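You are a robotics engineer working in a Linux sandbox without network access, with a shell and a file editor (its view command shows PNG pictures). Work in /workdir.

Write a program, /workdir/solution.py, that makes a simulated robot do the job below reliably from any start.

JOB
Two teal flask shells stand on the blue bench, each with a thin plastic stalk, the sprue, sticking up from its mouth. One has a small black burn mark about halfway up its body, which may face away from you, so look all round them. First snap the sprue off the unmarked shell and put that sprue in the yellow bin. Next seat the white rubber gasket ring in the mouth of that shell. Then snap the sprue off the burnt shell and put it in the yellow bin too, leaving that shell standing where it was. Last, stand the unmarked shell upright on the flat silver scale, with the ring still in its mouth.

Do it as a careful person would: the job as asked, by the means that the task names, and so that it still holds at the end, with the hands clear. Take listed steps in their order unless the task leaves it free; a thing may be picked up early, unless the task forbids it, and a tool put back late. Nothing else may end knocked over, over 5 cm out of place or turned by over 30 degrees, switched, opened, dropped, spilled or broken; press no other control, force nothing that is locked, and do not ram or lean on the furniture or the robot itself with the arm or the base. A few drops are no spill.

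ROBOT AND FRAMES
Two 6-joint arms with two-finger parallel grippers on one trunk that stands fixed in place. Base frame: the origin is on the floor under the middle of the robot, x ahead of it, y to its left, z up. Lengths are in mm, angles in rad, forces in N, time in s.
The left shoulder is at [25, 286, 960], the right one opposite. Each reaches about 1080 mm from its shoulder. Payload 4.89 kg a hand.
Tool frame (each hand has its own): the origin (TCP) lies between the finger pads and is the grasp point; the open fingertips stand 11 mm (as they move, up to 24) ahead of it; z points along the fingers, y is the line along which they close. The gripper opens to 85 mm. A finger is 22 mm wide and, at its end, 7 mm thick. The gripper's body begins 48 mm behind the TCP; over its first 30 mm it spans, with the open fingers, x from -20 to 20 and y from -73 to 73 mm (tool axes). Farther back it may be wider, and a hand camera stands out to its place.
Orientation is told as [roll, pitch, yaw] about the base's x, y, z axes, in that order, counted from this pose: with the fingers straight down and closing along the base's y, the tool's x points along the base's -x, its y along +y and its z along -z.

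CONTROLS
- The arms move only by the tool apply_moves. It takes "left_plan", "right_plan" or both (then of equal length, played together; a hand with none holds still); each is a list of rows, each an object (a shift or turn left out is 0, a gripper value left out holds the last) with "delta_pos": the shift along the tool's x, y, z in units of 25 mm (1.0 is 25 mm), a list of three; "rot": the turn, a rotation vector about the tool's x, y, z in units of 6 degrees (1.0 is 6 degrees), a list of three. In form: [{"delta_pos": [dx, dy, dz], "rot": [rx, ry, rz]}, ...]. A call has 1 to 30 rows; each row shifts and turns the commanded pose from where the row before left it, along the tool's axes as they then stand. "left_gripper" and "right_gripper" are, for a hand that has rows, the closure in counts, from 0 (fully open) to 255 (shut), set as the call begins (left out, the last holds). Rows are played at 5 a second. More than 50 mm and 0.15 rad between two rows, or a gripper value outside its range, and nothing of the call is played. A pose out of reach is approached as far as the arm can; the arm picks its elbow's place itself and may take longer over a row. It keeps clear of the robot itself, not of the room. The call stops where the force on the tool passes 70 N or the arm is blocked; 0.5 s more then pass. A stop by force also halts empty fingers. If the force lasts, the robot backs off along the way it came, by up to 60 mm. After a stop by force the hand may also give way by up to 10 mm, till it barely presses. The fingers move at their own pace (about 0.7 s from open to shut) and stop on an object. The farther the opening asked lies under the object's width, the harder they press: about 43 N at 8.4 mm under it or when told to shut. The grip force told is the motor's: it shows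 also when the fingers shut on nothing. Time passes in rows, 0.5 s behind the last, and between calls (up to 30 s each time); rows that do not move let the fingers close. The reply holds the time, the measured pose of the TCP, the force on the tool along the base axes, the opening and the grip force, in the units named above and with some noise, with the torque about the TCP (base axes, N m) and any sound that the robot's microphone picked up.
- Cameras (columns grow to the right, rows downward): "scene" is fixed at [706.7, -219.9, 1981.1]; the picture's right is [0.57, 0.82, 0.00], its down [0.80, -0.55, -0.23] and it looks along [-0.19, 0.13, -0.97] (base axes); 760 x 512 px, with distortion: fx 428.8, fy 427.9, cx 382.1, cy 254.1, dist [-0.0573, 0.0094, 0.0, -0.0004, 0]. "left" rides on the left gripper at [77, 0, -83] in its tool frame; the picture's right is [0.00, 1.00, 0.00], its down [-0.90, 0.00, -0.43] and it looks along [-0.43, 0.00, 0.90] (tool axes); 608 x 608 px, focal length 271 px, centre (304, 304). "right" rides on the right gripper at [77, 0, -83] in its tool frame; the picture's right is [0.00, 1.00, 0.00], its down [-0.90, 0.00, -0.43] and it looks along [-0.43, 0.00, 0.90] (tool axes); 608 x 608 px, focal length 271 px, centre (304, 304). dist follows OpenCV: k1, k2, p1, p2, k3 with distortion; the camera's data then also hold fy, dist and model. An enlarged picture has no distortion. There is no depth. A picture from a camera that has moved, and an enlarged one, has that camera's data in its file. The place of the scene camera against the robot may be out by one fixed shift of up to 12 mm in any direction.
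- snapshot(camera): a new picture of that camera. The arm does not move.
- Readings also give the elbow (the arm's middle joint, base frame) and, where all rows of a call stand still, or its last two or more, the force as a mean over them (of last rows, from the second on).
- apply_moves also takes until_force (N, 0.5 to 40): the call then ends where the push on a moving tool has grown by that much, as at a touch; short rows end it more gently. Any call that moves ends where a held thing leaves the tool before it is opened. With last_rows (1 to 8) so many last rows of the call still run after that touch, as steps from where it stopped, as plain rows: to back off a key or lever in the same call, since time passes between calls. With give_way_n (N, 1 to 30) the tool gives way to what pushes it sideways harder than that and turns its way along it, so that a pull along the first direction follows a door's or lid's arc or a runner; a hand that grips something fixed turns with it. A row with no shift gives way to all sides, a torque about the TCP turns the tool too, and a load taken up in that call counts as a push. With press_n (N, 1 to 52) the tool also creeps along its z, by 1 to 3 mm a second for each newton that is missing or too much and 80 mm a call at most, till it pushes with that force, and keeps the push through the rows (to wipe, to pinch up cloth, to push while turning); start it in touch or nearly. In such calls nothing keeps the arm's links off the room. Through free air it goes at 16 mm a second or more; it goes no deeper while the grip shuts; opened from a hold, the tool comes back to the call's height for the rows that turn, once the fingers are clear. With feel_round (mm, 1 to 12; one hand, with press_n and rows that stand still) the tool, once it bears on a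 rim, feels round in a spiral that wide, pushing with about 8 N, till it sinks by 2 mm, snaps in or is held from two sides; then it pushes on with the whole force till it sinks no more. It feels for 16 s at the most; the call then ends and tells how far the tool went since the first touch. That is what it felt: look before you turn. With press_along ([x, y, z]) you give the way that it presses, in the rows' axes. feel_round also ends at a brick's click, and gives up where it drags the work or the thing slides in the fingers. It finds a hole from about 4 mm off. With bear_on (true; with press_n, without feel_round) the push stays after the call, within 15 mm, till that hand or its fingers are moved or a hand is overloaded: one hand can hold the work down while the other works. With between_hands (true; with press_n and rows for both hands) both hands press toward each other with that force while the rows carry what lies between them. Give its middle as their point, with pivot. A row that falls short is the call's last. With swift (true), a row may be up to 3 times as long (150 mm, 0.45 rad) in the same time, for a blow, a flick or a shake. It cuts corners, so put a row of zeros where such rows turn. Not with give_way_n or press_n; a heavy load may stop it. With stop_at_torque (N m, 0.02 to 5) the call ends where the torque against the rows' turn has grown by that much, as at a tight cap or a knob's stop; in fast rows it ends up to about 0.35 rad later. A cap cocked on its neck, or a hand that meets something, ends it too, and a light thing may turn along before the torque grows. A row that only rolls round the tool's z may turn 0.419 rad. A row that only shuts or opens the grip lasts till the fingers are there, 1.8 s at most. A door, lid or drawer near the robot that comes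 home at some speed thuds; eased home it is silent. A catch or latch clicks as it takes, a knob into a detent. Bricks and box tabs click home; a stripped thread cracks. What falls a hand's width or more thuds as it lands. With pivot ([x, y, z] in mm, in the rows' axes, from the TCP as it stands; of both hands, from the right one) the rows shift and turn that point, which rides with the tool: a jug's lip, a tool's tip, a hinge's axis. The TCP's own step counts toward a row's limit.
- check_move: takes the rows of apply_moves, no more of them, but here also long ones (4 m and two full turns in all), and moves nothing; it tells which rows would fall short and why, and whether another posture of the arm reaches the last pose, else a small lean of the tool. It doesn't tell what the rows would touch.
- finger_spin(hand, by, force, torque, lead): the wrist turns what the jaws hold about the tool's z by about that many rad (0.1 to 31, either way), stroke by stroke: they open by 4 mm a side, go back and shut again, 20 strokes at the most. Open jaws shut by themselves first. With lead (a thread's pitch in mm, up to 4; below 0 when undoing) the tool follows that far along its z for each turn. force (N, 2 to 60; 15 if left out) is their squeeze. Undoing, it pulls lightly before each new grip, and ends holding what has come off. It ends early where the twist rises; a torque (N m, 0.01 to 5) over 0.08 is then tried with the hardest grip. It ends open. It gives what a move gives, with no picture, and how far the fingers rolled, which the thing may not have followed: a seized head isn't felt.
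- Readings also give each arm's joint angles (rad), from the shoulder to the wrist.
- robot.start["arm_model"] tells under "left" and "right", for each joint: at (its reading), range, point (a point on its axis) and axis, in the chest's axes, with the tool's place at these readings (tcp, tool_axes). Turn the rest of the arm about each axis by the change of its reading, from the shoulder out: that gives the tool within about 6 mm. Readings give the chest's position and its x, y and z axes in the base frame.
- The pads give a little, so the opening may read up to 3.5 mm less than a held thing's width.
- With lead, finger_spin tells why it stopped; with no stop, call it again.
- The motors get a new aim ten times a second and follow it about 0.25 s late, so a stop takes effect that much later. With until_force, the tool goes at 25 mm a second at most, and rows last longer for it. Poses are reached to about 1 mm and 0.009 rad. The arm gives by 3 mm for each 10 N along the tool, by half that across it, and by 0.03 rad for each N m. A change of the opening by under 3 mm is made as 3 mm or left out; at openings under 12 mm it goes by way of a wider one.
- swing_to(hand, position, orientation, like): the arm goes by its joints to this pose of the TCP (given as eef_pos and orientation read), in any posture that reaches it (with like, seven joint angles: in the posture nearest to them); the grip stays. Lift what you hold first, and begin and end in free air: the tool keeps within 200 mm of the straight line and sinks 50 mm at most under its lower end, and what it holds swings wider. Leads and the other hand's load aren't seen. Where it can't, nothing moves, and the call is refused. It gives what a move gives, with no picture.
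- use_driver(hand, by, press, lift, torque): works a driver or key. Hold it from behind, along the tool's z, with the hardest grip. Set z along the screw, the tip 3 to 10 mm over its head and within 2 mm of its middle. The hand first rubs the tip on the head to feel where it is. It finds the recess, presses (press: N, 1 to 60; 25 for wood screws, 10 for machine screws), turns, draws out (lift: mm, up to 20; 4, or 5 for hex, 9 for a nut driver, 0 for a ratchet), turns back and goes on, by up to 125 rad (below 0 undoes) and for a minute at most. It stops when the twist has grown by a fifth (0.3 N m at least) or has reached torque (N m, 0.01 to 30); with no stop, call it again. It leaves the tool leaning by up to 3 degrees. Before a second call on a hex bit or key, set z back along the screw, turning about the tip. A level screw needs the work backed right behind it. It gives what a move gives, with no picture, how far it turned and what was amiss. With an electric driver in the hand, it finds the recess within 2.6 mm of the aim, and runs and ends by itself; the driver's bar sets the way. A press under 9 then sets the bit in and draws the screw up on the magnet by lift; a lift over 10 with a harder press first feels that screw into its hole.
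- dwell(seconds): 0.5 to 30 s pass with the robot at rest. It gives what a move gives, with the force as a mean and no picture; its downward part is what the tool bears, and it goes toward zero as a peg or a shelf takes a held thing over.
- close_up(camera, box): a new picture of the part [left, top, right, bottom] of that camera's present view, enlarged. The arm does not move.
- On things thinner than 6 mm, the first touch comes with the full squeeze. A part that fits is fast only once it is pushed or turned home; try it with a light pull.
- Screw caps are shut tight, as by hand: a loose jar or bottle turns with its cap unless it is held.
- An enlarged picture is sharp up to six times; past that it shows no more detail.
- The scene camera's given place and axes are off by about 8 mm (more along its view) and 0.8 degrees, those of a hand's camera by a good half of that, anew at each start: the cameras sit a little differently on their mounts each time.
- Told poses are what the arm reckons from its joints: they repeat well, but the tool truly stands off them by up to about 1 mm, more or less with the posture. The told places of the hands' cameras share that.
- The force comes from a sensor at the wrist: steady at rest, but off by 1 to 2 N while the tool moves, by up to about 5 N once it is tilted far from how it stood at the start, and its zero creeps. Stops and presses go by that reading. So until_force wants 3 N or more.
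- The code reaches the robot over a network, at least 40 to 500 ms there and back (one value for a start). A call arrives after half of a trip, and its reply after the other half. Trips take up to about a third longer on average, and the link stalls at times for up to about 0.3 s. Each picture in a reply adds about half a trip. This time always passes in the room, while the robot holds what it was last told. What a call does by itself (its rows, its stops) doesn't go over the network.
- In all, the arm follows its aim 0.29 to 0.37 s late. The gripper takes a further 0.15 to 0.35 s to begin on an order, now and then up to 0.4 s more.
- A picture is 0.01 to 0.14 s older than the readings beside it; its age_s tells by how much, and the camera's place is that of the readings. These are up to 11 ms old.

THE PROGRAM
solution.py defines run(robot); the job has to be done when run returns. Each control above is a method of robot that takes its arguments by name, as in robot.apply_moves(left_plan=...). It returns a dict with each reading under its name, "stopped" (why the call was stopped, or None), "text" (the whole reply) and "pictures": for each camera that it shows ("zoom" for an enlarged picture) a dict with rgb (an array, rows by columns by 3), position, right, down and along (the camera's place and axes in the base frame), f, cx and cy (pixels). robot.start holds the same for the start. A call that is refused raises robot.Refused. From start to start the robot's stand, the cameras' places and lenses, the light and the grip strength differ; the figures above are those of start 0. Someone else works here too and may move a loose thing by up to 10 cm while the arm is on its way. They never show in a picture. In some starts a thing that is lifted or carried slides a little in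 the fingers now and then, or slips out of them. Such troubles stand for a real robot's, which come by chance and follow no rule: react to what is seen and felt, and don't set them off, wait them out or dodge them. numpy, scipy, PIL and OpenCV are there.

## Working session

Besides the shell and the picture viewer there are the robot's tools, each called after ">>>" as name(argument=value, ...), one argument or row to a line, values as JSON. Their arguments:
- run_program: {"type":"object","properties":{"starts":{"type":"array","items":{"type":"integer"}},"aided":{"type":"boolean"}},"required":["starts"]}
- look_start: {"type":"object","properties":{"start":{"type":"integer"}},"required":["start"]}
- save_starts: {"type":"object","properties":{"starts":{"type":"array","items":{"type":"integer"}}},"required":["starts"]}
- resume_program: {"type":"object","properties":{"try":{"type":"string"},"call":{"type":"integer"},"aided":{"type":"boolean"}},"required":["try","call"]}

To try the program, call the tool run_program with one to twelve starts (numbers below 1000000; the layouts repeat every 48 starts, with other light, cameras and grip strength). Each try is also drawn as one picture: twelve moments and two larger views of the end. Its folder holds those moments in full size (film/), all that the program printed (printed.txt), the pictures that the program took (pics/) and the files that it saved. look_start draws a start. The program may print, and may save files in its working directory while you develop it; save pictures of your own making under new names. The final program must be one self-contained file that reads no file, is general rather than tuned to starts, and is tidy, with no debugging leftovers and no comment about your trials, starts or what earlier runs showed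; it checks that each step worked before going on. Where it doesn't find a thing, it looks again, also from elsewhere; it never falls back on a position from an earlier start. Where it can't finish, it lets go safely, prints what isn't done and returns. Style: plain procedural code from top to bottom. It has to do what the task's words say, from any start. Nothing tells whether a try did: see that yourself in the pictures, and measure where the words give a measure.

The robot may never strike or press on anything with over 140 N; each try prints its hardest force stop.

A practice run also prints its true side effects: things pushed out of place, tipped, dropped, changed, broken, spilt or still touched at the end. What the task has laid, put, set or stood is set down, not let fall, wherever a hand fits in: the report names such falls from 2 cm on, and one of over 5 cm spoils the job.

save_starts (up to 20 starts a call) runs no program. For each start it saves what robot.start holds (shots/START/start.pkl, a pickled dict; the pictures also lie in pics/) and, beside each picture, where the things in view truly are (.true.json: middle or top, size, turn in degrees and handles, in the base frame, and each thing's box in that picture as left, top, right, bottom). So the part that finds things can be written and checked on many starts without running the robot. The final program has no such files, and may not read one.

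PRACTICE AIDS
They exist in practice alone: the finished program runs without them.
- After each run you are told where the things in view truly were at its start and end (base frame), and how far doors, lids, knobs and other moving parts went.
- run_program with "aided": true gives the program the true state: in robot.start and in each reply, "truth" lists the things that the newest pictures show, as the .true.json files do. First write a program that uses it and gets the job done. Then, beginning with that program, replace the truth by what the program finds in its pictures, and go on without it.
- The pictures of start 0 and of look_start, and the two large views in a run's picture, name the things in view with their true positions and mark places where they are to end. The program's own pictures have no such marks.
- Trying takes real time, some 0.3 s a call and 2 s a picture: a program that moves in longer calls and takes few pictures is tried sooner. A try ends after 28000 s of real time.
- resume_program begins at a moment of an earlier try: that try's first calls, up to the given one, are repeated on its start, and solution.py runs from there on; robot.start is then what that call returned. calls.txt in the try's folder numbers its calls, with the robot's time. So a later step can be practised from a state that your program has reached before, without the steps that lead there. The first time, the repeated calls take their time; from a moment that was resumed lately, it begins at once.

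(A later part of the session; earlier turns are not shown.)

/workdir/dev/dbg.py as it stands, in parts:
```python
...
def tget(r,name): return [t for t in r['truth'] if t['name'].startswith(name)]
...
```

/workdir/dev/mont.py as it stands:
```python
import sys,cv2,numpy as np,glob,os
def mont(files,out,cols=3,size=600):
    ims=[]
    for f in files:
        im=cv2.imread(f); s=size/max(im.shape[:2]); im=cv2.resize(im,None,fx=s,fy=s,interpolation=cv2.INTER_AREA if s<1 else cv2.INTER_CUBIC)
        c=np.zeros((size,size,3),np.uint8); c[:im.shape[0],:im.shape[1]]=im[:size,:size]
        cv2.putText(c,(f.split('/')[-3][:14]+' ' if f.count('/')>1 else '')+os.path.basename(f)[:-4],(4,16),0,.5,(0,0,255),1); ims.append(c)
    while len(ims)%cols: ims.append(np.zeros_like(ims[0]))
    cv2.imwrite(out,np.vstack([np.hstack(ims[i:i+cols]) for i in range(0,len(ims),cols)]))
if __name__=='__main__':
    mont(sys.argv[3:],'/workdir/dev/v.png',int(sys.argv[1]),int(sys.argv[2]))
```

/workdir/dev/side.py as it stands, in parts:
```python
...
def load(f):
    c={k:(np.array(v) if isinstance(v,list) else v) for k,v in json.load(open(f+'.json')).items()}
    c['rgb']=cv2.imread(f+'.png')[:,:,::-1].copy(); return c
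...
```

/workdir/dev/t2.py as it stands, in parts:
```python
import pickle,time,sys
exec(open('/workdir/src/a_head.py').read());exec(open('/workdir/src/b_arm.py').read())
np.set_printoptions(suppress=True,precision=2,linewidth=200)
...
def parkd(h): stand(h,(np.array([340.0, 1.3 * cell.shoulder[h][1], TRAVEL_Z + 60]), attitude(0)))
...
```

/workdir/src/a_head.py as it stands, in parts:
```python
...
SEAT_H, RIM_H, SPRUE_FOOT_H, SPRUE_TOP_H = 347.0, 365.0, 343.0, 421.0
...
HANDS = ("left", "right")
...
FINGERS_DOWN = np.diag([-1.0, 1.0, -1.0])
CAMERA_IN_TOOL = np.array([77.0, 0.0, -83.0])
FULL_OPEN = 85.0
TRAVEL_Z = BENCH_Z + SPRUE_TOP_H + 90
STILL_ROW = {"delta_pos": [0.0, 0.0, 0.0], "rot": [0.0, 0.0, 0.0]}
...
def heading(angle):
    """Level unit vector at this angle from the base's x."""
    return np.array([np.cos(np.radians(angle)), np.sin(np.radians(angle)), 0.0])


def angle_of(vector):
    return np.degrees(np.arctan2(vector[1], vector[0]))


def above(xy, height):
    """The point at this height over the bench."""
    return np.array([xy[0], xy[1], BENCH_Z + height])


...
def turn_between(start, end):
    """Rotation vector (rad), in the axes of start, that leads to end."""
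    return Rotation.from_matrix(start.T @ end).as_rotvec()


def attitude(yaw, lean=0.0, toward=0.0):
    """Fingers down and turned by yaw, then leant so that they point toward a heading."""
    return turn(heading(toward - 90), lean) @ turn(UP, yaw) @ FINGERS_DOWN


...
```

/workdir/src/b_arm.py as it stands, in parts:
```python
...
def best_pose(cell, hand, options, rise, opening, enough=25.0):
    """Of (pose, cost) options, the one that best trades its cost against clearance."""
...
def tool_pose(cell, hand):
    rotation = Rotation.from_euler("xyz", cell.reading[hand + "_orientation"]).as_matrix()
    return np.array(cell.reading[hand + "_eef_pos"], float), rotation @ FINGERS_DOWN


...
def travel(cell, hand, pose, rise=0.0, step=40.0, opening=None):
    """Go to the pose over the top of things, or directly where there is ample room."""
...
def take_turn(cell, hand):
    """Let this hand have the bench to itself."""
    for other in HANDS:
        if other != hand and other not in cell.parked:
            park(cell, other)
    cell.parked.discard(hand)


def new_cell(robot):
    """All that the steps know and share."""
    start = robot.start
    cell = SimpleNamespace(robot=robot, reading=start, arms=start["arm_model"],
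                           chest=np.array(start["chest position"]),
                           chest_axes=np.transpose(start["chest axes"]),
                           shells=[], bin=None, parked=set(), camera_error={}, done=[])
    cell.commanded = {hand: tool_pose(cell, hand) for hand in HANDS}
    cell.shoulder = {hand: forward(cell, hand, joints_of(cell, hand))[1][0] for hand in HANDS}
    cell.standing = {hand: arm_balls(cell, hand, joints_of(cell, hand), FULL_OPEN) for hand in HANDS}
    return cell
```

View /workdir/dev/v.png

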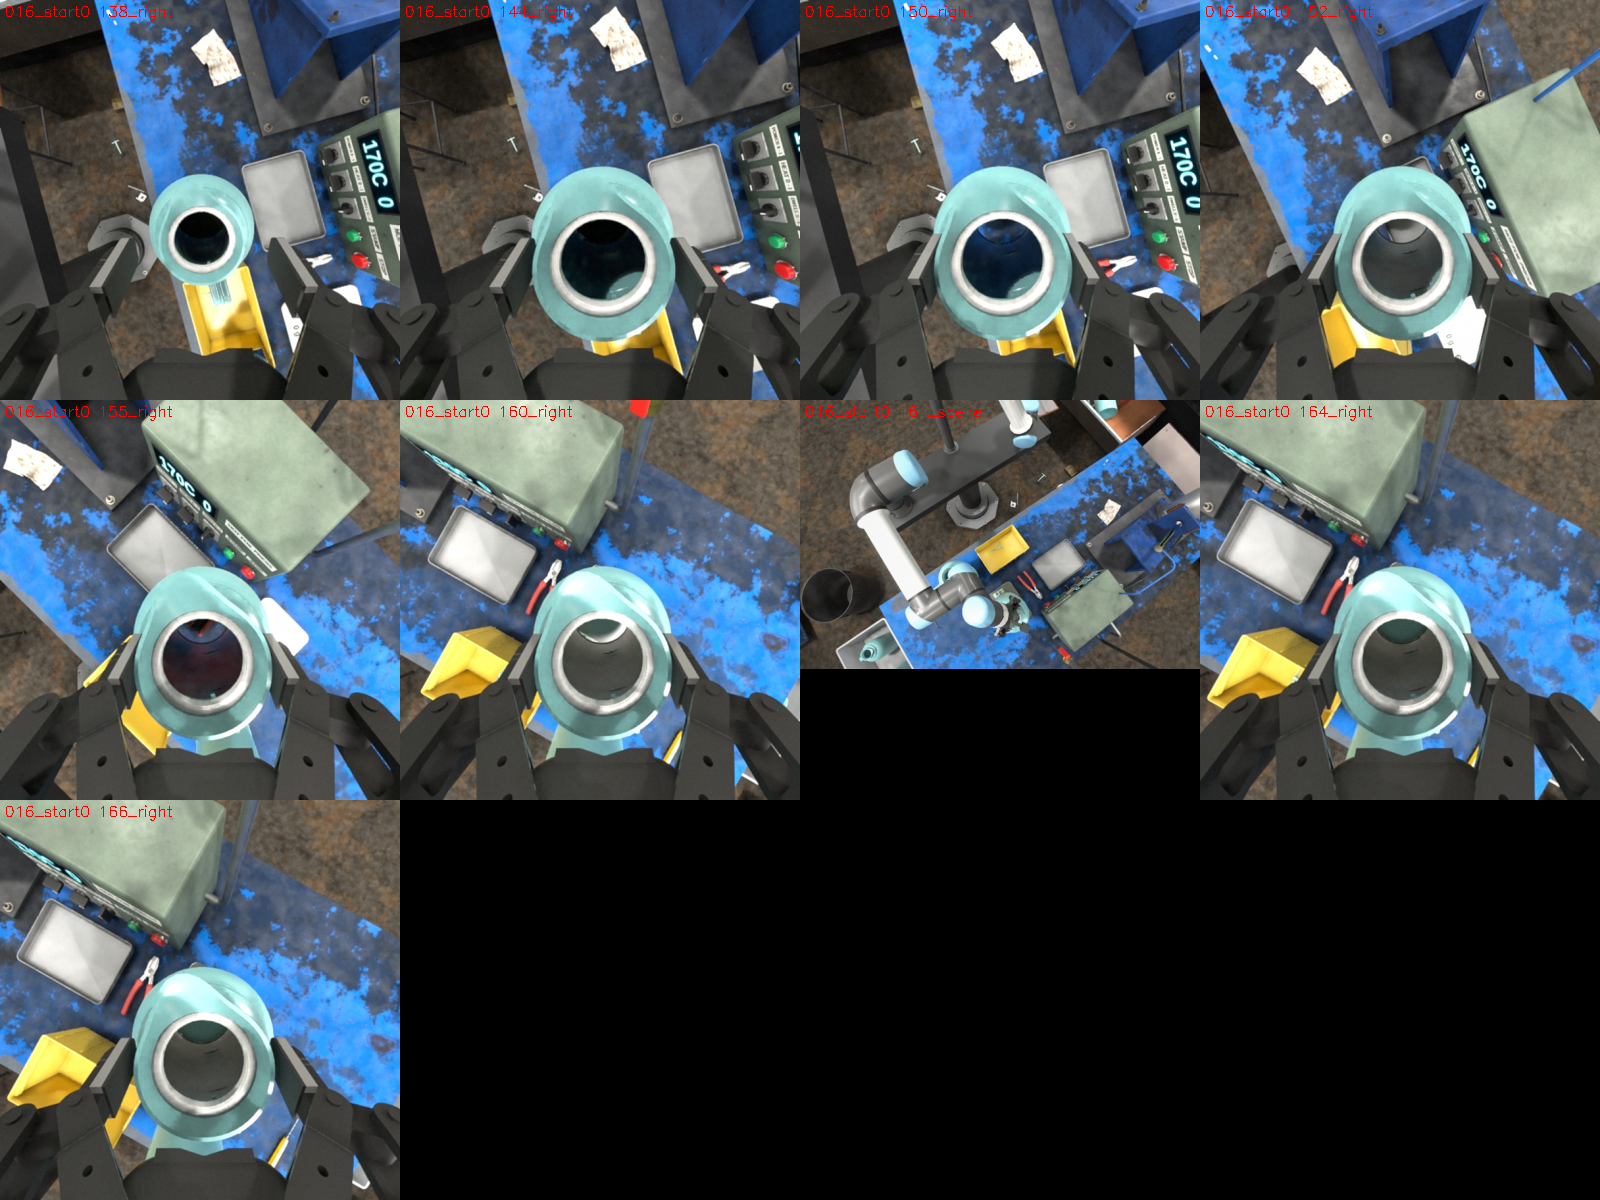

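```bash
cd /workdir && cat runs/015_start0/pics/131_zoom.json; echo; python3 -c "
import cv2,glob,pickle,numpy as np
for f in ['runs/015_start0/pics/131_zoom.png','runs/013_start0/pics/055_zoom.png']: print(cv2.imread(f).shape)
for n in (0,1,2,7,13,777):
    s=pickle.load(open(f'shots/{n}/start.pkl','rb')); p=s['pictures']['left']; print({k:v for k,v in p.items() if k!='rgb'},p['rgb'].shape,p['rgb'].dtype)
print({k:v for k,v in s['pictures']['scene'].items() if k!='rgb'}, s.keys(), s['arm_model']['left']['range'])
"
cat > src/c_look.py <<'E'


# ---------------------------------------------------------------- cameras

def camera_axes(picture):
    return np.transpose([picture["right"], picture["down"], picture["along"]])


def project(picture, points):
    """Column and row of each point in the picture."""
    local = (points - np.asarray(picture["position"])) @ camera_axes(picture)
    flat = local[..., :2] / np.maximum(local[..., 2:], 1.0)
    k1, k2 = picture.get("dist", (0.0, 0.0))[:2]
    square = np.minimum((flat ** 2).sum(axis=-1, keepdims=True), 2.0)
    focal = picture["f"], picture.get("fy", picture["f"])
    return flat * (1 + k1 * square + k2 * square ** 2) * focal + (picture["cx"], picture["cy"])


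def sample(picture, image, points):
    """The values of an image, laid over the picture, at these points; nan outside it."""
    columns, rows = np.moveaxis(project(picture, points), -1, 0)
    return ndimage.map_coordinates(np.float32(image), [rows, columns], order=1, cval=np.nan)


def hand_camera(cell, hand, pose):
    """What the hand's camera data would be with the tool at this pose."""
    right, down, along = (pose[1] @ CAMERA_AXES).T
    return {**cell.robot.start["pictures"][hand], "position": pose[0] + pose[1] @ CAMERA_IN_TOOL,
            "right": right, "down": down, "along": along}


def take_picture(cell, hand, points=None):
    """A picture from the hand, enlarged to span the points if they are given."""
    pose = tool_pose(cell, hand)
    if points is None:
        picture = cell.robot.snapshot(camera=hand)["pictures"][hand]
    else:
        camera = hand_camera(cell, hand, pose)
        pixels = np.clip(project(camera, points).reshape(-1, 2), 0, camera["rgb"].shape[1::-1])
        box = [int(value) for value in np.r_[pixels.min(axis=0), pixels.max(axis=0)]]
        picture = cell.robot.close_up(camera=hand, box=box)["pictures"]["zoom"]
    return {**picture, "position": picture["position"] - pose[1] @ cell.camera_error[hand]}


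def aim(cell, hand, eye, target, yaws=range(0, 360, 30), leans=(0, 15, 30, 45)):
    """Bring the hand's camera to the eye point with the target in the free part of its view."""
    take_turn(cell, hand)
    outward, options = angle_of(eye - cell.shoulder[hand]), []
    for yaw, lean in itertools.product(yaws, leans):
        rotation = attitude(yaw, lean, outward)
        pose = eye - rotation @ CAMERA_IN_TOOL, rotation
        across, down, along = (target - eye) @ rotation @ CAMERA_AXES
        if abs(across) < 0.5 * along and -0.65 * along < down < 0.2 * along:
            spin = np.linalg.norm(turn_between(cell.commanded[hand][1], rotation))
            options.append((pose, 0.4 * lean + 2 * spin + 15 * abs(across) / along))
    pose = best_pose(cell, hand, options, 0.0, FULL_OPEN, enough=45.0)
    if pose is not None:
        travel(cell, hand, pose, opening=FULL_OPEN)
    return pose is not None


def circle(centre, radius, count=36):
    """Points of a level circle; a run of radii gives one circle for each."""
    rim = np.array([heading(angle) for angle in np.arange(count) * 360 / count])
    return centre + np.multiply.outer(radius, rim)
E
python3 - <<'E'
import re
s=open('/workdir/src/a_head.py').read()
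s=s.replace('CAMERA_IN_TOOL = np.array([77.0, 0.0, -83.0])\n','CAMERA_IN_TOOL = np.array([77.0, 0.0, -83.0])\nCAMERA_AXES = np.transpose([[0.0, 1.0, 0.0], [-0.903, 0.0, -0.43], [-0.43, 0.0, 0.903]])\n')
open('/workdir/src/a_head.py','w').write(s)
s=open('/workdir/src/b_arm.py').read()
s=s.replace("shells=[], bin=None, parked=set(), camera_error={}, done=[])","shells=[], bin=None, parked=set(), done=[],\n                           camera_error={hand: np.zeros(3) for hand in HANDS})")
open('/workdir/src/b_arm.py','w').write(s)
E
cat > dev/e12.py <<'E'
def run(robot):
    cell=new_cell(robot); st=robot.start
    A=SimpleNamespace(xy=np.array(tget(st,'untri')[0]['centre'][:2])+[0,24],spout=90,has_sprue=True)
    B=SimpleNamespace(xy=np.array(tget(st,'flask')[0]['centre'][:2])+[0,24],spout=90,has_sprue=True)
    cell.shells=[A,B]; cell.bin=SimpleNamespace(xy=A.xy+[-5,-250],yaw=90); ring=A.xy+[65,200]; scale=A.xy+[255,-390]
    bad=[]
    def go(*a,**k):
        if not aim(cell,*a,**k): bad.append(a[1].round().tolist())
    for h,S in (('left',A),('right',B)):
        for yaw in (-90,90):
            go(h,above(S.xy,555),above(S.xy,347),yaws=[yaw],leans=[0]); take_picture(cell,h); take_picture(cell,h,circle(above(S.xy,SEAT_H),55))
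        for a in (45,135,225,315):
            go(h,above(S.xy,500)+270*heading(a),above(S.xy,180)); take_picture(cell,h,np.array([circle(above(S.xy,z),90) for z in (60,290)]))
        if h=='left':
            go(h,above(ring,210),above(ring,0)); take_picture(cell,h); take_picture(cell,h,circle(above(ring,0),70))
            go(h,above(cell.bin.xy,560),above(cell.bin.xy,0)); take_picture(cell,h)
        else:
            go(h,above(scale,560),above(scale,0)); take_picture(cell,h)
            go(h,above(scale,320),above(scale,0)); take_picture(cell,h,circle(above(scale,0),190))
    print(bad)
E
cat src/a_head.py src/b_arm.py src/c_look.py dev/dbg.py dev/e12.py > solution.py
```

```text
{"position": [584.6, 150.2, 1262.5], "right": [-1.0, -0.0015, 0.0005], "down": [-0.0011, 0.9027, 0.4303], "along": [-0.0011, 0.4303, -0.9027], "f": 1029.6, "cx": 307.8, "cy": 801.8, "age_s": 0.031}
(608, 608, 3)
(608, 608, 3)
{'position': array([ 360.5,  183. , 1342.2]), 'right': array([ 2.1e-03,  1.0e+00, -7.0e-04]), 'down': array([ 0.9041, -0.0016,  0.4275]), 'along': array([ 0.4275, -0.0015, -0.9041]), 'f': 271.0, 'cx': 304.0, 'cy': 304.0, 'age_s': 0.046} (608, 608, 3) uint8
{'position': array([ 277.5,  157.2, 1400.7]), 'right': array([0.0027, 1.    , 0.0023]), 'down': array([ 0.9012, -0.0035,  0.4334]), 'along': array([ 4.334e-01,  9.000e-04, -9.012e-01]), 'f': 271.0, 'cx': 304.0, 'cy': 304.0, 'age_s': 0.048} (608, 608, 3) uint8
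{'position': array([ 374. ,  148.3, 1309. ]), 'right': array([6.0e-04, 1.0e+00, 1.3e-03]), 'down': array([ 0.9027, -0.0011,  0.4302]), 'along': array([ 4.302e-01,  9.000e-04, -9.027e-01]), 'f': 271.0, 'cx': 304.0, 'cy': 304.0, 'age_s': 0.04} (608, 608, 3) uint8
{'position': array([ 284. ,  141.7, 1397.4]), 'right': array([-4.0e-04,  1.0e+00, -1.5e-03]), 'down': array([0.9025, 0.0011, 0.4305]), 'along': array([ 0.4305, -0.0013, -0.9025]), 'f': 271.0, 'cx': 304.0, 'cy': 304.0, 'age_s': 0.083} (608, 608, 3) uint8
{'position': array([ 360.3,  185.6, 1309. ]), 'right': array([-4.e-04,  1.e+00, -8.e-04]), 'down': array([9.030e-01, 7.000e-04, 4.296e-01]), 'along': array([ 4.296e-01, -6.000e-04, -9.030e-01]), 'f': 271.0, 'cx': 304.0, 'cy': 304.0, 'age_s': 0.118} (608, 608, 3) uint8
{'position': array([ 300.4,   89.1, 1309.5]), 'right': array([ 1.5e-03,  1.0e+00, -9.0e-04]), 'down': array([ 0.9028, -0.001 ,  0.4302]), 'along': array([ 0.4302, -0.0015, -0.9028]), 'f': 271.0, 'cx': 304.0, 'cy': 304.0, 'age_s': 0.042} (608, 608, 3) uint8
{'position': array([ 494.6,  228.7, 2301.2]), 'right': array([-0.959 , -0.2835,  0.    ]), 'down': array([-0.2744,  0.9284, -0.2506]), 'along': array([ 0.0711, -0.2404, -0.9681]), 'f': 644.5, 'cx': 382.1, 'cy': 254.1, 'fy': 643.1, 'dist': array([-0.0573,  0.0094,  0.    , -0.0004,  0.    ]), 'model': 'radial', 'age_s': 0.06} dict_keys(['stopped', 'text', 't', 'left_eef_pos', 'left_orientation', 'left_ft_force', 'left_wrist_torque', 'left_gripper_width', 'left_grip_force', 'left_joint angles', 'left_elbow', 'right_eef_pos', 'right_orientation', 'right_ft_force', 'right_wrist_torque', 'right_gripper_width', 'right_grip_force', 'right_joint angles', 'right_elbow', 'chest position', 'chest axes', 'pictures', 'arm_model']) [[-2.96706, 2.96706], [-1.65806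, 1.95477], [0.0, 0.0], [0.03491, 2.86234], [-1.15192, 4.76475], [-2.96706, 2.96706], [-3.05433, 3.05433]]
```

>>> run_program(
  starts=[1,3],
  aided=true,
)

```text
start 1: the program ran to its end; ended at 82 s after 36 calls; force stops 0; side effects: none; picture: runs/017_start1/film.png
truly, at the start (base frame, mm): untrimmed flask shell middle [585.0, 176.0, 903.0], turned -90.0 degrees; sprue middle [585.0, 200.0, 1102.0], turned -90.0 degrees; sample bin middle [580.0, -50.0, 782.0], turned 0.0 degrees; gasket ring middle [650.0, 400.0, 723.0]; shell top [585.0, 200.0, 1067.0], turned -90.0 degrees; flask shell with a black burn mark middle [585.0, -324.0, 903.0], turned -90.0 degrees; sprue middle [585.0, -300.0, 1102.0], turned -90.0 degrees; bench scale middle [840.0, -190.0, 729.0], turned -90.0 degrees
truly, at the end (base frame, mm): untrimmed flask shell middle [585.0, 176.0, 903.0], turned -90.0 degrees; sprue middle [585.0, 200.0, 1102.0], turned -90.0 degrees; sample bin middle [580.0, -50.0, 782.0], turned 0.0 degrees; gasket ring middle [650.0, 400.0, 723.0]; shell top [585.0, 200.0, 1067.0], turned -90.0 degrees; flask shell with a black burn mark middle [585.0, -324.0, 903.0], turned -90.0 degrees; sprue middle [585.0, -300.0, 1102.0], turned -90.0 degrees; bench scale middle [840.0, -190.0, 729.0], turned -90.0 degrees; bench scale tare button middle [754.0, -245.0, 739.0], slid to -0.0 (shut 0.0, open 2.0); pliers middle [822.0, -33.0, 728.0], turned 5.0 degrees; stop button of the foil press middle [938.0, -20.0, 785.0], slid to -0.0 (shut 0.0, open 6.0); air valve of the foil press middle [1053.0, -110.0, 1087.0], turned to 0.0 degrees (shut 90.0, open 0.0); stamp button of the foil press middle [938.0, 45.0, 785.0], slid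 to -0.0 (shut 0.0, open 6.0); dwell switch of the foil press middle [934.0, 115.0, 785.0], turned to 0.0 degrees (shut 0.0, open 90.0); gasket pick middle [652.0, -549.0, 728.0], turned 0.0 degrees
truly, parts that move: power switch of the foil press turns from 0 (shut) to 90 (open) degrees: 90 at the start, 90 to 90 on the way, 90 at the end; heat switch of the foil press turns from 0 (shut) to 90 (open) degrees: 90 at the start, 90 to 90 on the way, 90 at the end; dwell switch of the foil press turns from 0 (shut) to 90 (open) degrees: 0 at the start, 0 to 0 on the way, 0 at the end; stamp button of the foil press slides from 0 (shut) to 6 (open) mm: -0 at the start, -0 to -0 on the way, -0 at the end; stop button of the foil press slides from 0 (shut) to 6 (open) mm: -0 at the start, -0 to -0 on the way, -0 at the end; air valve of the foil press turns from 90 (shut) to 0 (open) degrees: 0 at the start, 0 to 0 on the way, 0 at the end; bench scale tare button slides from 0 (shut) to 2 (open) mm: -0 at the start, -0 to -0 on the way, -0 at the end
[[776.0, 391.0, 1220.0], [394.0, 9.0, 1220.0], [776.0, 9.0, 1220.0], [776.0, -109.0, 1220.0], [394.0, -109.0, 1220.0], [776.0, -491.0, 1220.0]]

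start 3: the program ran to its end; ended at 62 s after 35 calls; force stops 0; side effects: none; picture: runs/017_start3/film.png
truly, at the start (base frame, mm): untrimmed flask shell middle [635.0, 226.0, 903.0], turned -90.0 degrees; sprue middle [635.0, 250.0, 1102.0], turned -90.0 degrees; sample bin middle [630.0, 0.0, 782.0], turned 0.0 degrees; gasket ring middle [700.0, 450.0, 723.0]; shell top [635.0, 250.0, 1067.0], turned -90.0 degrees; flask shell with a black burn mark middle [635.0, -274.0, 903.0], turned -90.0 degrees; sprue middle [635.0, -250.0, 1102.0], turned -90.0 degrees; bench scale middle [890.0, -140.0, 729.0], turned -90.0 degrees
truly, at the end (base frame, mm): untrimmed flask shell middle [635.0, 226.0, 903.0], turned -90.0 degrees; sprue middle [635.0, 250.0, 1102.0], turned -90.0 degrees; sample bin middle [630.0, 0.0, 782.0], turned 0.0 degrees; gasket ring middle [700.0, 450.0, 723.0]; shell top [635.0, 250.0, 1067.0], turned -90.0 degrees; flask shell with a black burn mark middle [635.0, -274.0, 903.0], turned -90.0 degrees; sprue middle [635.0, -250.0, 1102.0], turned -90.0 degrees; bench scale middle [890.0, -140.0, 729.0], turned -90.0 degrees; bench scale tare button middle [804.0, -195.0, 739.0], slid to -0.0 (shut 0.0, open 2.0); pliers middle [872.0, 17.0, 728.0], turned 5.0 degrees; stop button of the foil press middle [988.0, 30.0, 785.0], slid to -0.0 (shut 0.0, open 6.0); air valve of the foil press middle [1103.0, -60.0, 1087.0], turned to 0.0 degrees (shut 90.0, open 0.0); stamp button of the foil press middle [988.0, 95.0, 785.0], slid to -0.0 (shut 0.0, open 6.0); dwell switch of the foil press middle [984.0, 165.0, 785.0], turned to 0.0 degrees (shut 0.0, open 90.0); gasket pick middle [702.0, -499.0, 728.0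], turned 0.0 degrees
truly, parts that move: power switch of the foil press turns from 0 (shut) to 90 (open) degrees: 90 at the start, 90 to 90 on the way, 90 at the end; heat switch of the foil press turns from 0 (shut) to 90 (open) degrees: 90 at the start, 90 to 90 on the way, 90 at the end; dwell switch of the foil press turns from 0 (shut) to 90 (open) degrees: 0 at the start, 0 to 0 on the way, 0 at the end; stamp button of the foil press slides from 0 (shut) to 6 (open) mm: -0 at the start, -0 to -0 on the way, -0 at the end; air valve of the foil press turns from 90 (shut) to 0 (open) degrees: 0 at the start, 0 to 0 on the way, 0 at the end; bench scale tare button slides from 0 (shut) to 2 (open) mm: -0 at the start, -0 to -0 on the way, -0 at the end; stop button of the foil press slides from 0 (shut) to 6 (open) mm: -0 at the start, -0 to -0 on the way, -0 at the end
[[826.0, 441.0, 1220.0], [444.0, 59.0, 1220.0], [826.0, 59.0, 1220.0], [826.0, -59.0, 1220.0], [444.0, -59.0, 1220.0], [826.0, -441.0, 1220.0]]
```

```bash
cd /workdir && ls runs/017_start1/pics/*.png | xargs -n1 basename | tr '\n' ' '; ls runs/017_start1/film; python3 dev/mont.py 2 900 $(ls runs/017_start1/film/* | tail -2)
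```

```text
000_left.png 000_right.png 000_scene.png 004_left.png 005_zoom.png 009_left.png 010_zoom.png 011_zoom.png 014_zoom.png 015_zoom.png 016_zoom.png 019_left.png 020_zoom.png 023_left.png 027_right.png 028_zoom.png 032_right.png 033_zoom.png 034_zoom.png 035_zoom.png 038_zoom.png 039_zoom.png 041_right.png 047_zoom.png 00_0s.png
01_7s.png
02_15s.png
03_25s.png
04_31s.png
05_38s.png
06_56s.png
07_62s.png
08_68s.png
09_75s.png
10_82s.png
11_82s.png
```

View /workdir/runs/017_start1/film.png

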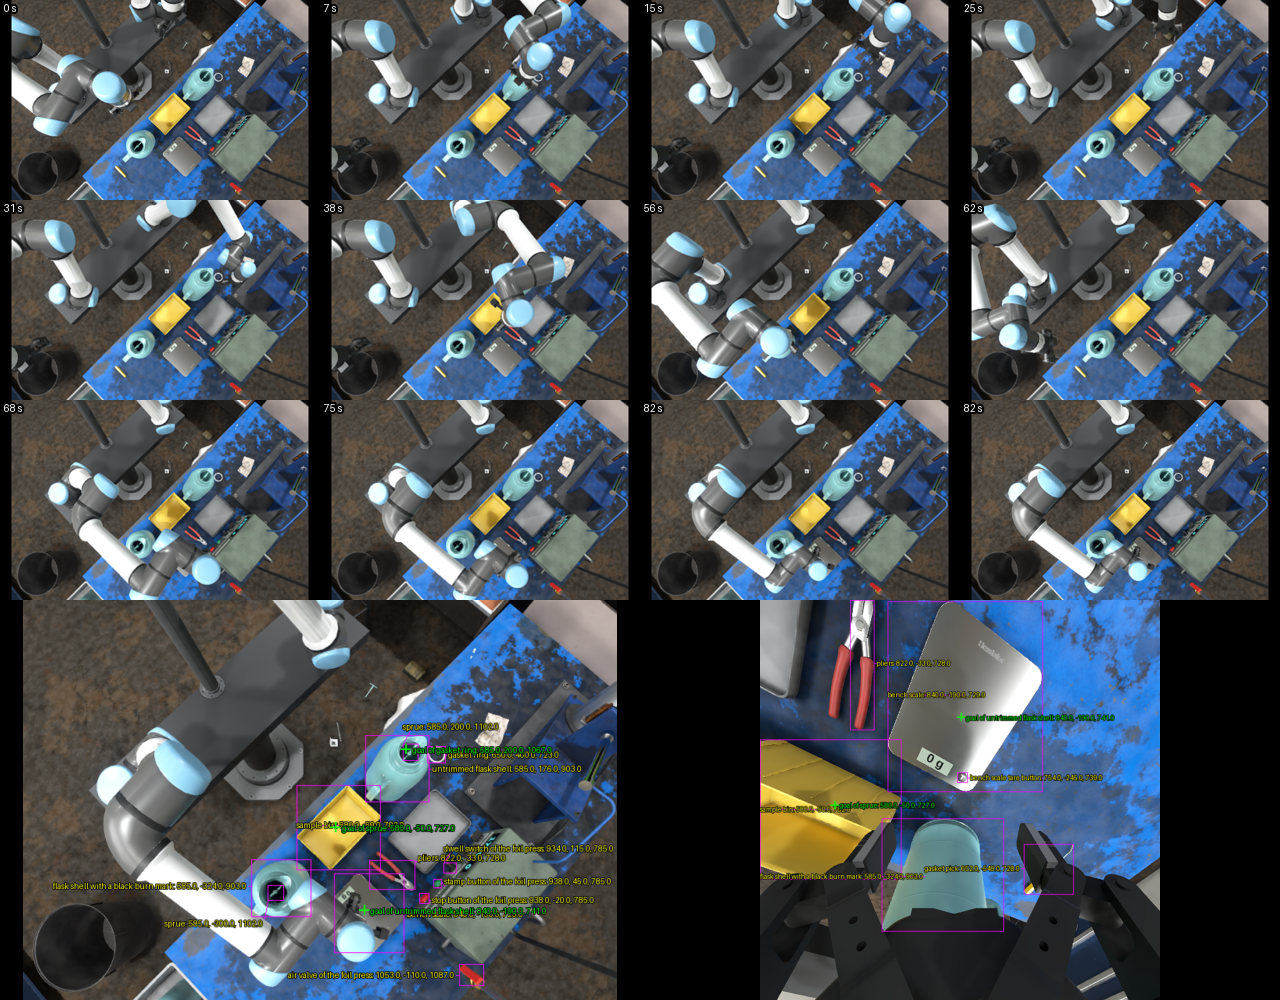

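```bash
cd /workdir && python3 - <<'E'
import json,pickle,cv2,numpy as np,sys
exec(open('src/a_head.py').read());exec(open('src/c_look.py').read())
outs=[]
for n in (0,5,10,15,20,25,48,101):
    p=pickle.load(open(f'shots/{n}/start.pkl','rb'))['pictures']['scene']
    print(n,p['position'],project(p,np.array([950,450,1300.])).round())
    im=cv2.resize(p['rgb'][:,:,::-1],None,fx=1,fy=1).copy()
    outs.append(im)
cv2.imwrite('dev/v.png',np.vstack([np.hstack(outs[i:i+2]) for i in (0,2,4,6)]))
E
```

```text
0 [ 706.7 -219.9 1981.1] [782. 242.]
5 [ 448.4  264.9 1916.7] [-54. 474.]
10 [ 475.1 -211.9 1969.4] [ 474. -131.]
15 [ 744.9 -159.3 1985.6] [832. 345.]
20 [ 633.4 -334.3 1956.7] [709.  29.]
25 [ 790.9 -285.  2318.6] [801. 196.]
48 [ 747.  -206.  1979.7] [781. 276.]
101 [ 560.2 -113.2 1991.4] [-57. -44.]
```

View /workdir/dev/v.png

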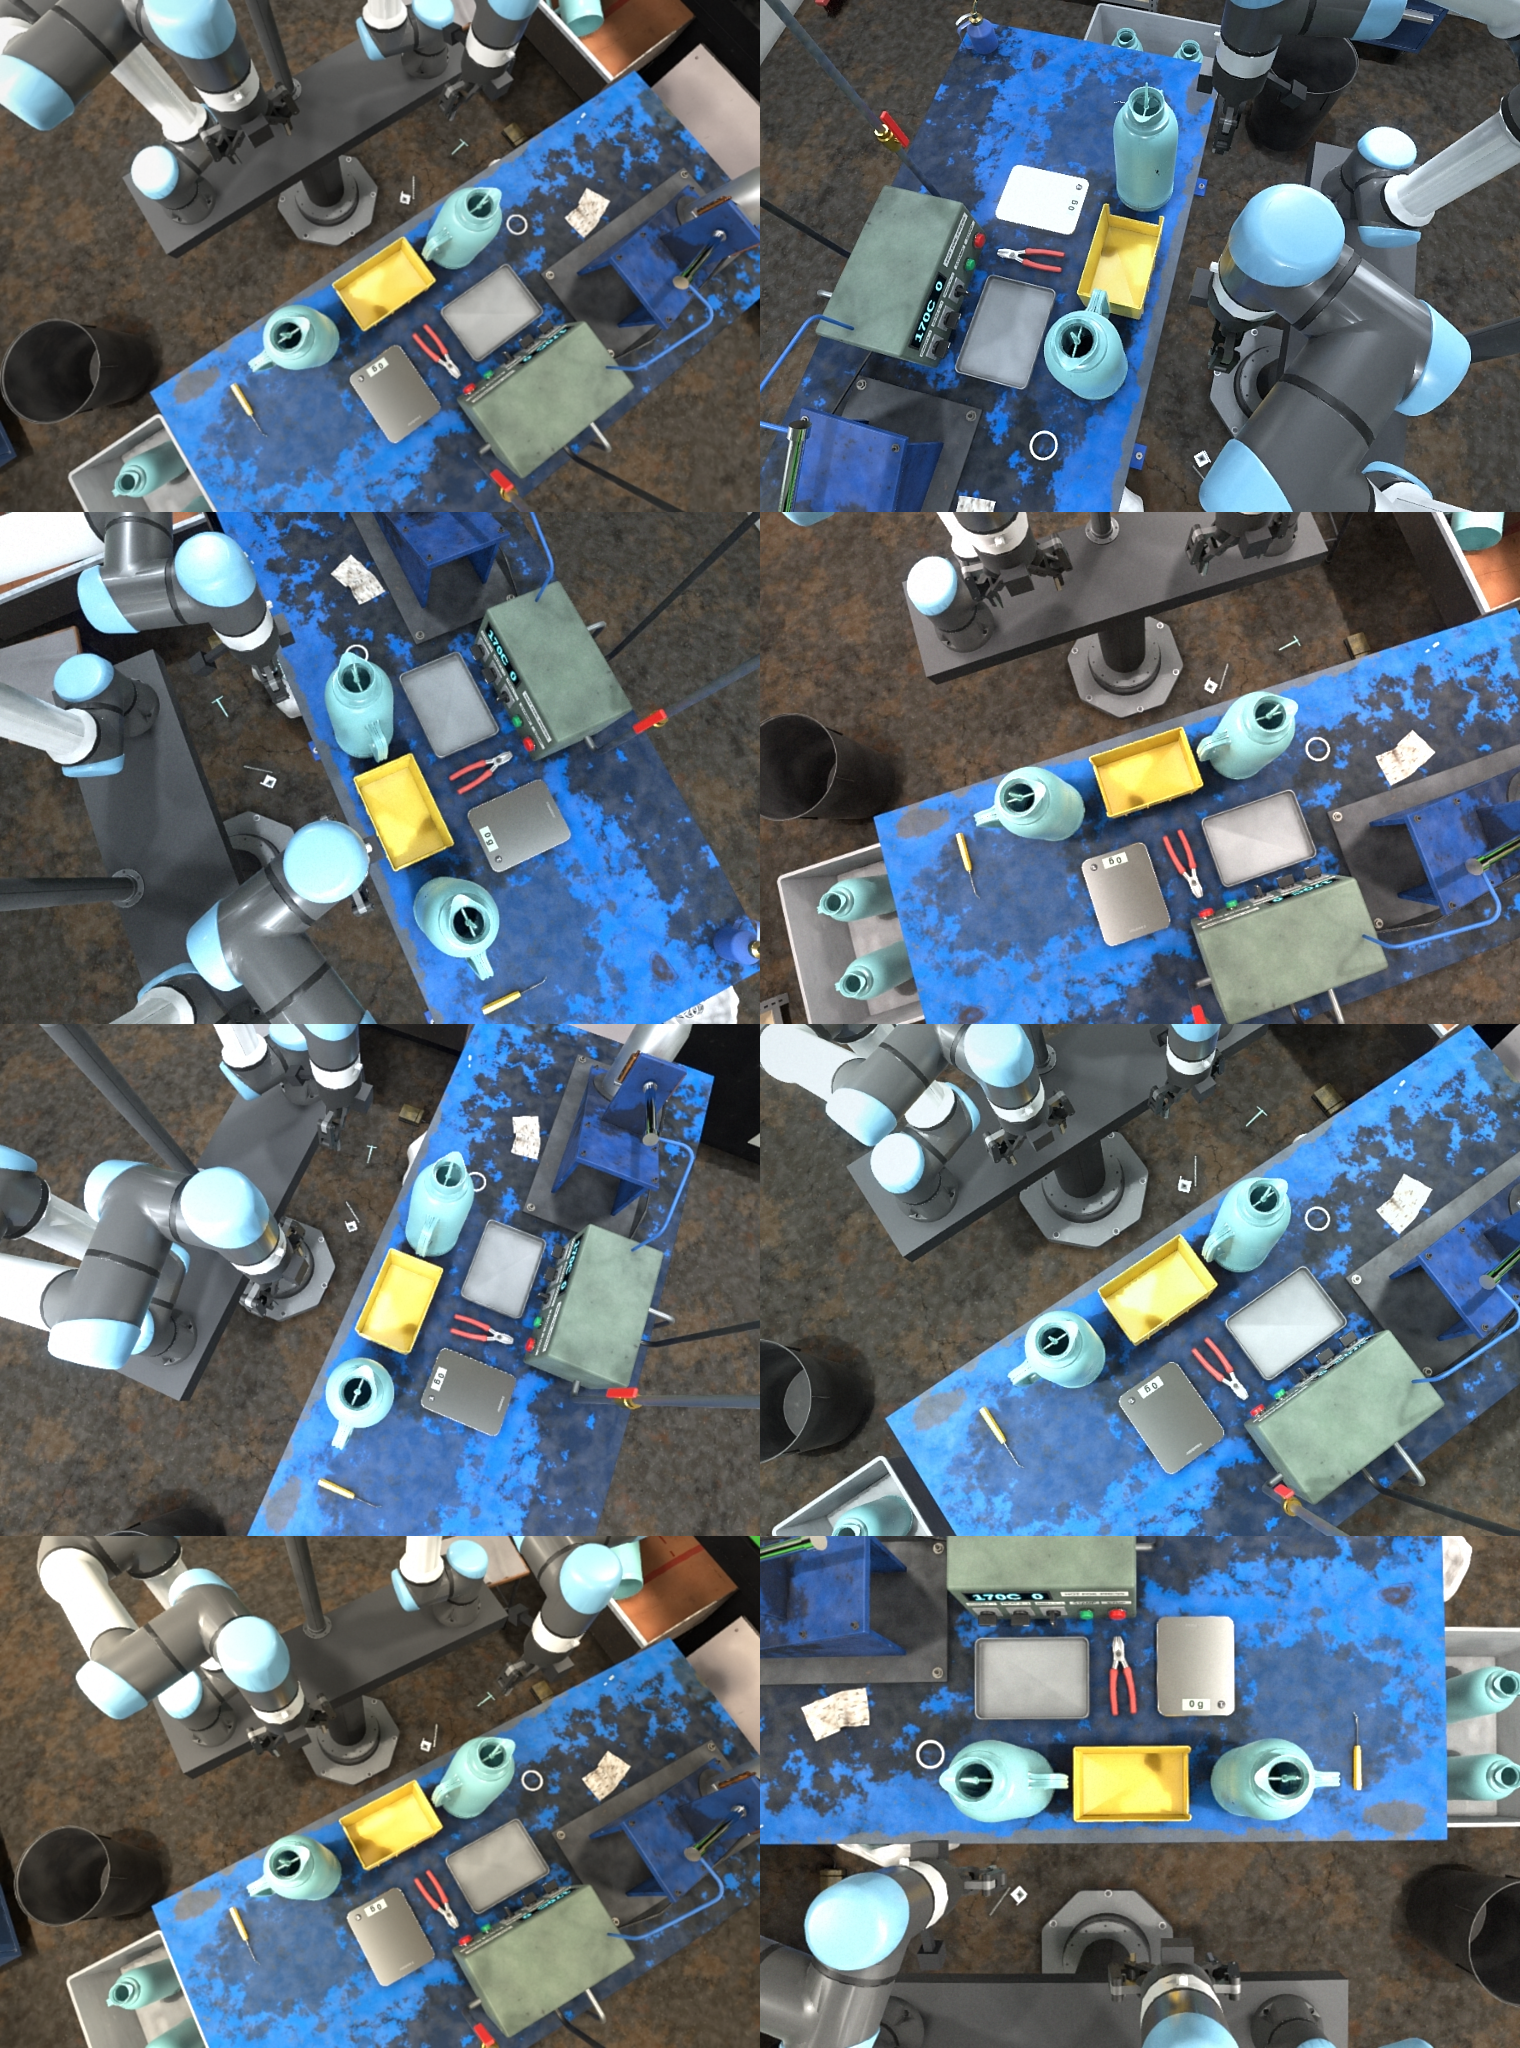

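```bash
cd /workdir && python3 - <<'E'
import json,pickle,cv2,numpy as np,sys
exec(open('src/a_head.py').read());exec(open('src/c_look.py').read())
P={n:pickle.load(open(f'shots/{n}/start.pkl','rb'))['pictures']['scene'] for n in (0,5,10,15,20,25,48,101)}
def tri(obs):
    r=least_squares(lambda X:np.concatenate([project(P[n],X)-uv for n,uv in obs.items()]),[900,400,1000.]); return r.x.round(),np.abs(r.fun).max().round(1)
print('rod end',tri({0:(681,284),15:(717,354),20:(651,115),48:(694,318)}))
print('frame top front corner',tri({0:(610,263),15:(638,302),20:(580,143),5:(146,434)}))
print('cyl base',tri({0:(692,205),20:(605,55)}))
print('valve',tri({0:(508,492),20:(628,376),5:(126,135)}))
E
```

```text
rod end (array([ 973.,  426., 1064.]), np.float64(8.5))
frame top front corner (array([854., 368., 977.]), np.float64(12.9))
cyl base (array([864., 656., 952.]), np.float64(1.2))
valve (array([1068., -162., 1102.]), np.float64(12.9))
```

```bash
cd /workdir && python3 - <<'E'
s=open('/workdir/src/c_look.py').read()
a=s.index('def aim('); b=s.index('def circle(')
s=s[:a]+'''def view_pose(cell, hand, eye, target, yaws=range(0, 360, 15), leans=(0, 15, 30, 45)):
    """A pose with the camera at the eye and the target clear of the open fingers, or None."""
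    outward, options = angle_of(eye - cell.shoulder[hand]), []
    for yaw, lean in itertools.product(yaws, leans):
        rotation = attitude(yaw, lean, outward)
        sight = (target - eye) @ rotation @ CAMERA_AXES
        across, down = abs(sight[0]) / max(sight[2], 1.0), sight[1] / max(sight[2], 1.0)
        if (across < 0.7 and -0.65 < down < -0.05) or (across < 0.16 and -0.05 <= down < 0.36):
            spin = np.linalg.norm(turn_between(cell.commanded[hand][1], rotation))
            pose = eye - rotation @ CAMERA_IN_TOOL, rotation
            options.append((pose, 0.3 * lean + 2 * spin + 15 * across))
    return best_pose(cell, hand, options, 0.0, FULL_OPEN, enough=45.0)


def aim(cell, hand, eyes, target, **limits):
    """Bring the hand's camera to the first of the eyes that it can reach; tells whether it did."""
    take_turn(cell, hand)
    for eye in eyes:
        pose = view_pose(cell, hand, eye, target, **limits)
        if pose is not None:
            travel(cell, hand, pose, opening=FULL_OPEN)
            return True
    return False


'''+s[b:]
open('/workdir/src/c_look.py','w').write(s)
E
cat > dev/t4.py <<'E'
exec(open('/workdir/dev/t2.py').read().split("h=sys.argv")[0]); exec(open('/workdir/src/c_look.py').read())
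for dx,dy in ((0,0),(0,50),(50,0),(50,100)):
    cell.shells=[SimpleNamespace(xy=np.array([585.+dx,y+dy]),spout=90,has_sprue=True) for y in (150,-350)]
    cell.bin=SimpleNamespace(xy=np.array([580.+dx,-100+dy]),yaw=90)
    parkd('left');parkd('right')
    for h,S in zip(HANDS,cell.shells):
        t=time.time();out=[]
        for a in range(0,360,45):
            for r in (280,230,180,0):
                p=view_pose(cell,h,above(S.xy,530)+r*heading(a),above(S.xy,180))
                if p is not None: break
            out.append((a,r,int(np.degrees(np.arccos(-p[1][2,2])))) if p else None)
        print(dx,dy,h,out,round(time.time()-t,1))
E
python3 dev/t4.py
```

```text
0 0 left [(0, 230, 0), (45, 280, 0), (90, 280, 0), (135, 280, 0), (180, 280, 0), (225, 280, 0), (270, 280, 0), (315, 230, 0)] 0.1
0 0 right [(0, 280, 0), (45, 280, 0), (90, 280, 0), (135, 280, 0), (180, 280, 0), (225, 280, 0), (270, 280, 0), (315, 280, 0)] 0.1
0 50 left [(0, 280, 0), (45, 280, 0), (90, 280, 0), (135, 280, 0), (180, 280, 0), (225, 280, 0), (270, 280, 0), (315, 280, 0)] 0.1
0 50 right [(0, 280, 0), (45, 280, 0), (90, 280, 0), (135, 280, 0), (180, 280, 0), (225, 280, 0), (270, 280, 0), (315, 280, 0)] 0.1
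50 0 left [(0, 180, 0), (45, 280, 0), (90, 280, 0), (135, 280, 0), (180, 280, 0), (225, 280, 0), (270, 280, 0), (315, 230, 0)] 0.2
50 0 right [(0, 230, 0), (45, 280, 0), (90, 280, 0), (135, 280, 0), (180, 280, 0), (225, 280, 0), (270, 280, 0), (315, 280, 0)] 0.1
50 100 left [(0, 230, 0), (45, 280, 0), (90, 280, 0), (135, 280, 0), (180, 280, 0), (225, 280, 0), (270, 280, 0), (315, 230, 0)] 0.6
50 100 right [(0, 230, 0), (45, 230, 0), (90, 280, 0), (135, 280, 0), (180, 280, 0), (225, 280, 0), (270, 280, 0), (315, 280, 0)] 0.3
```

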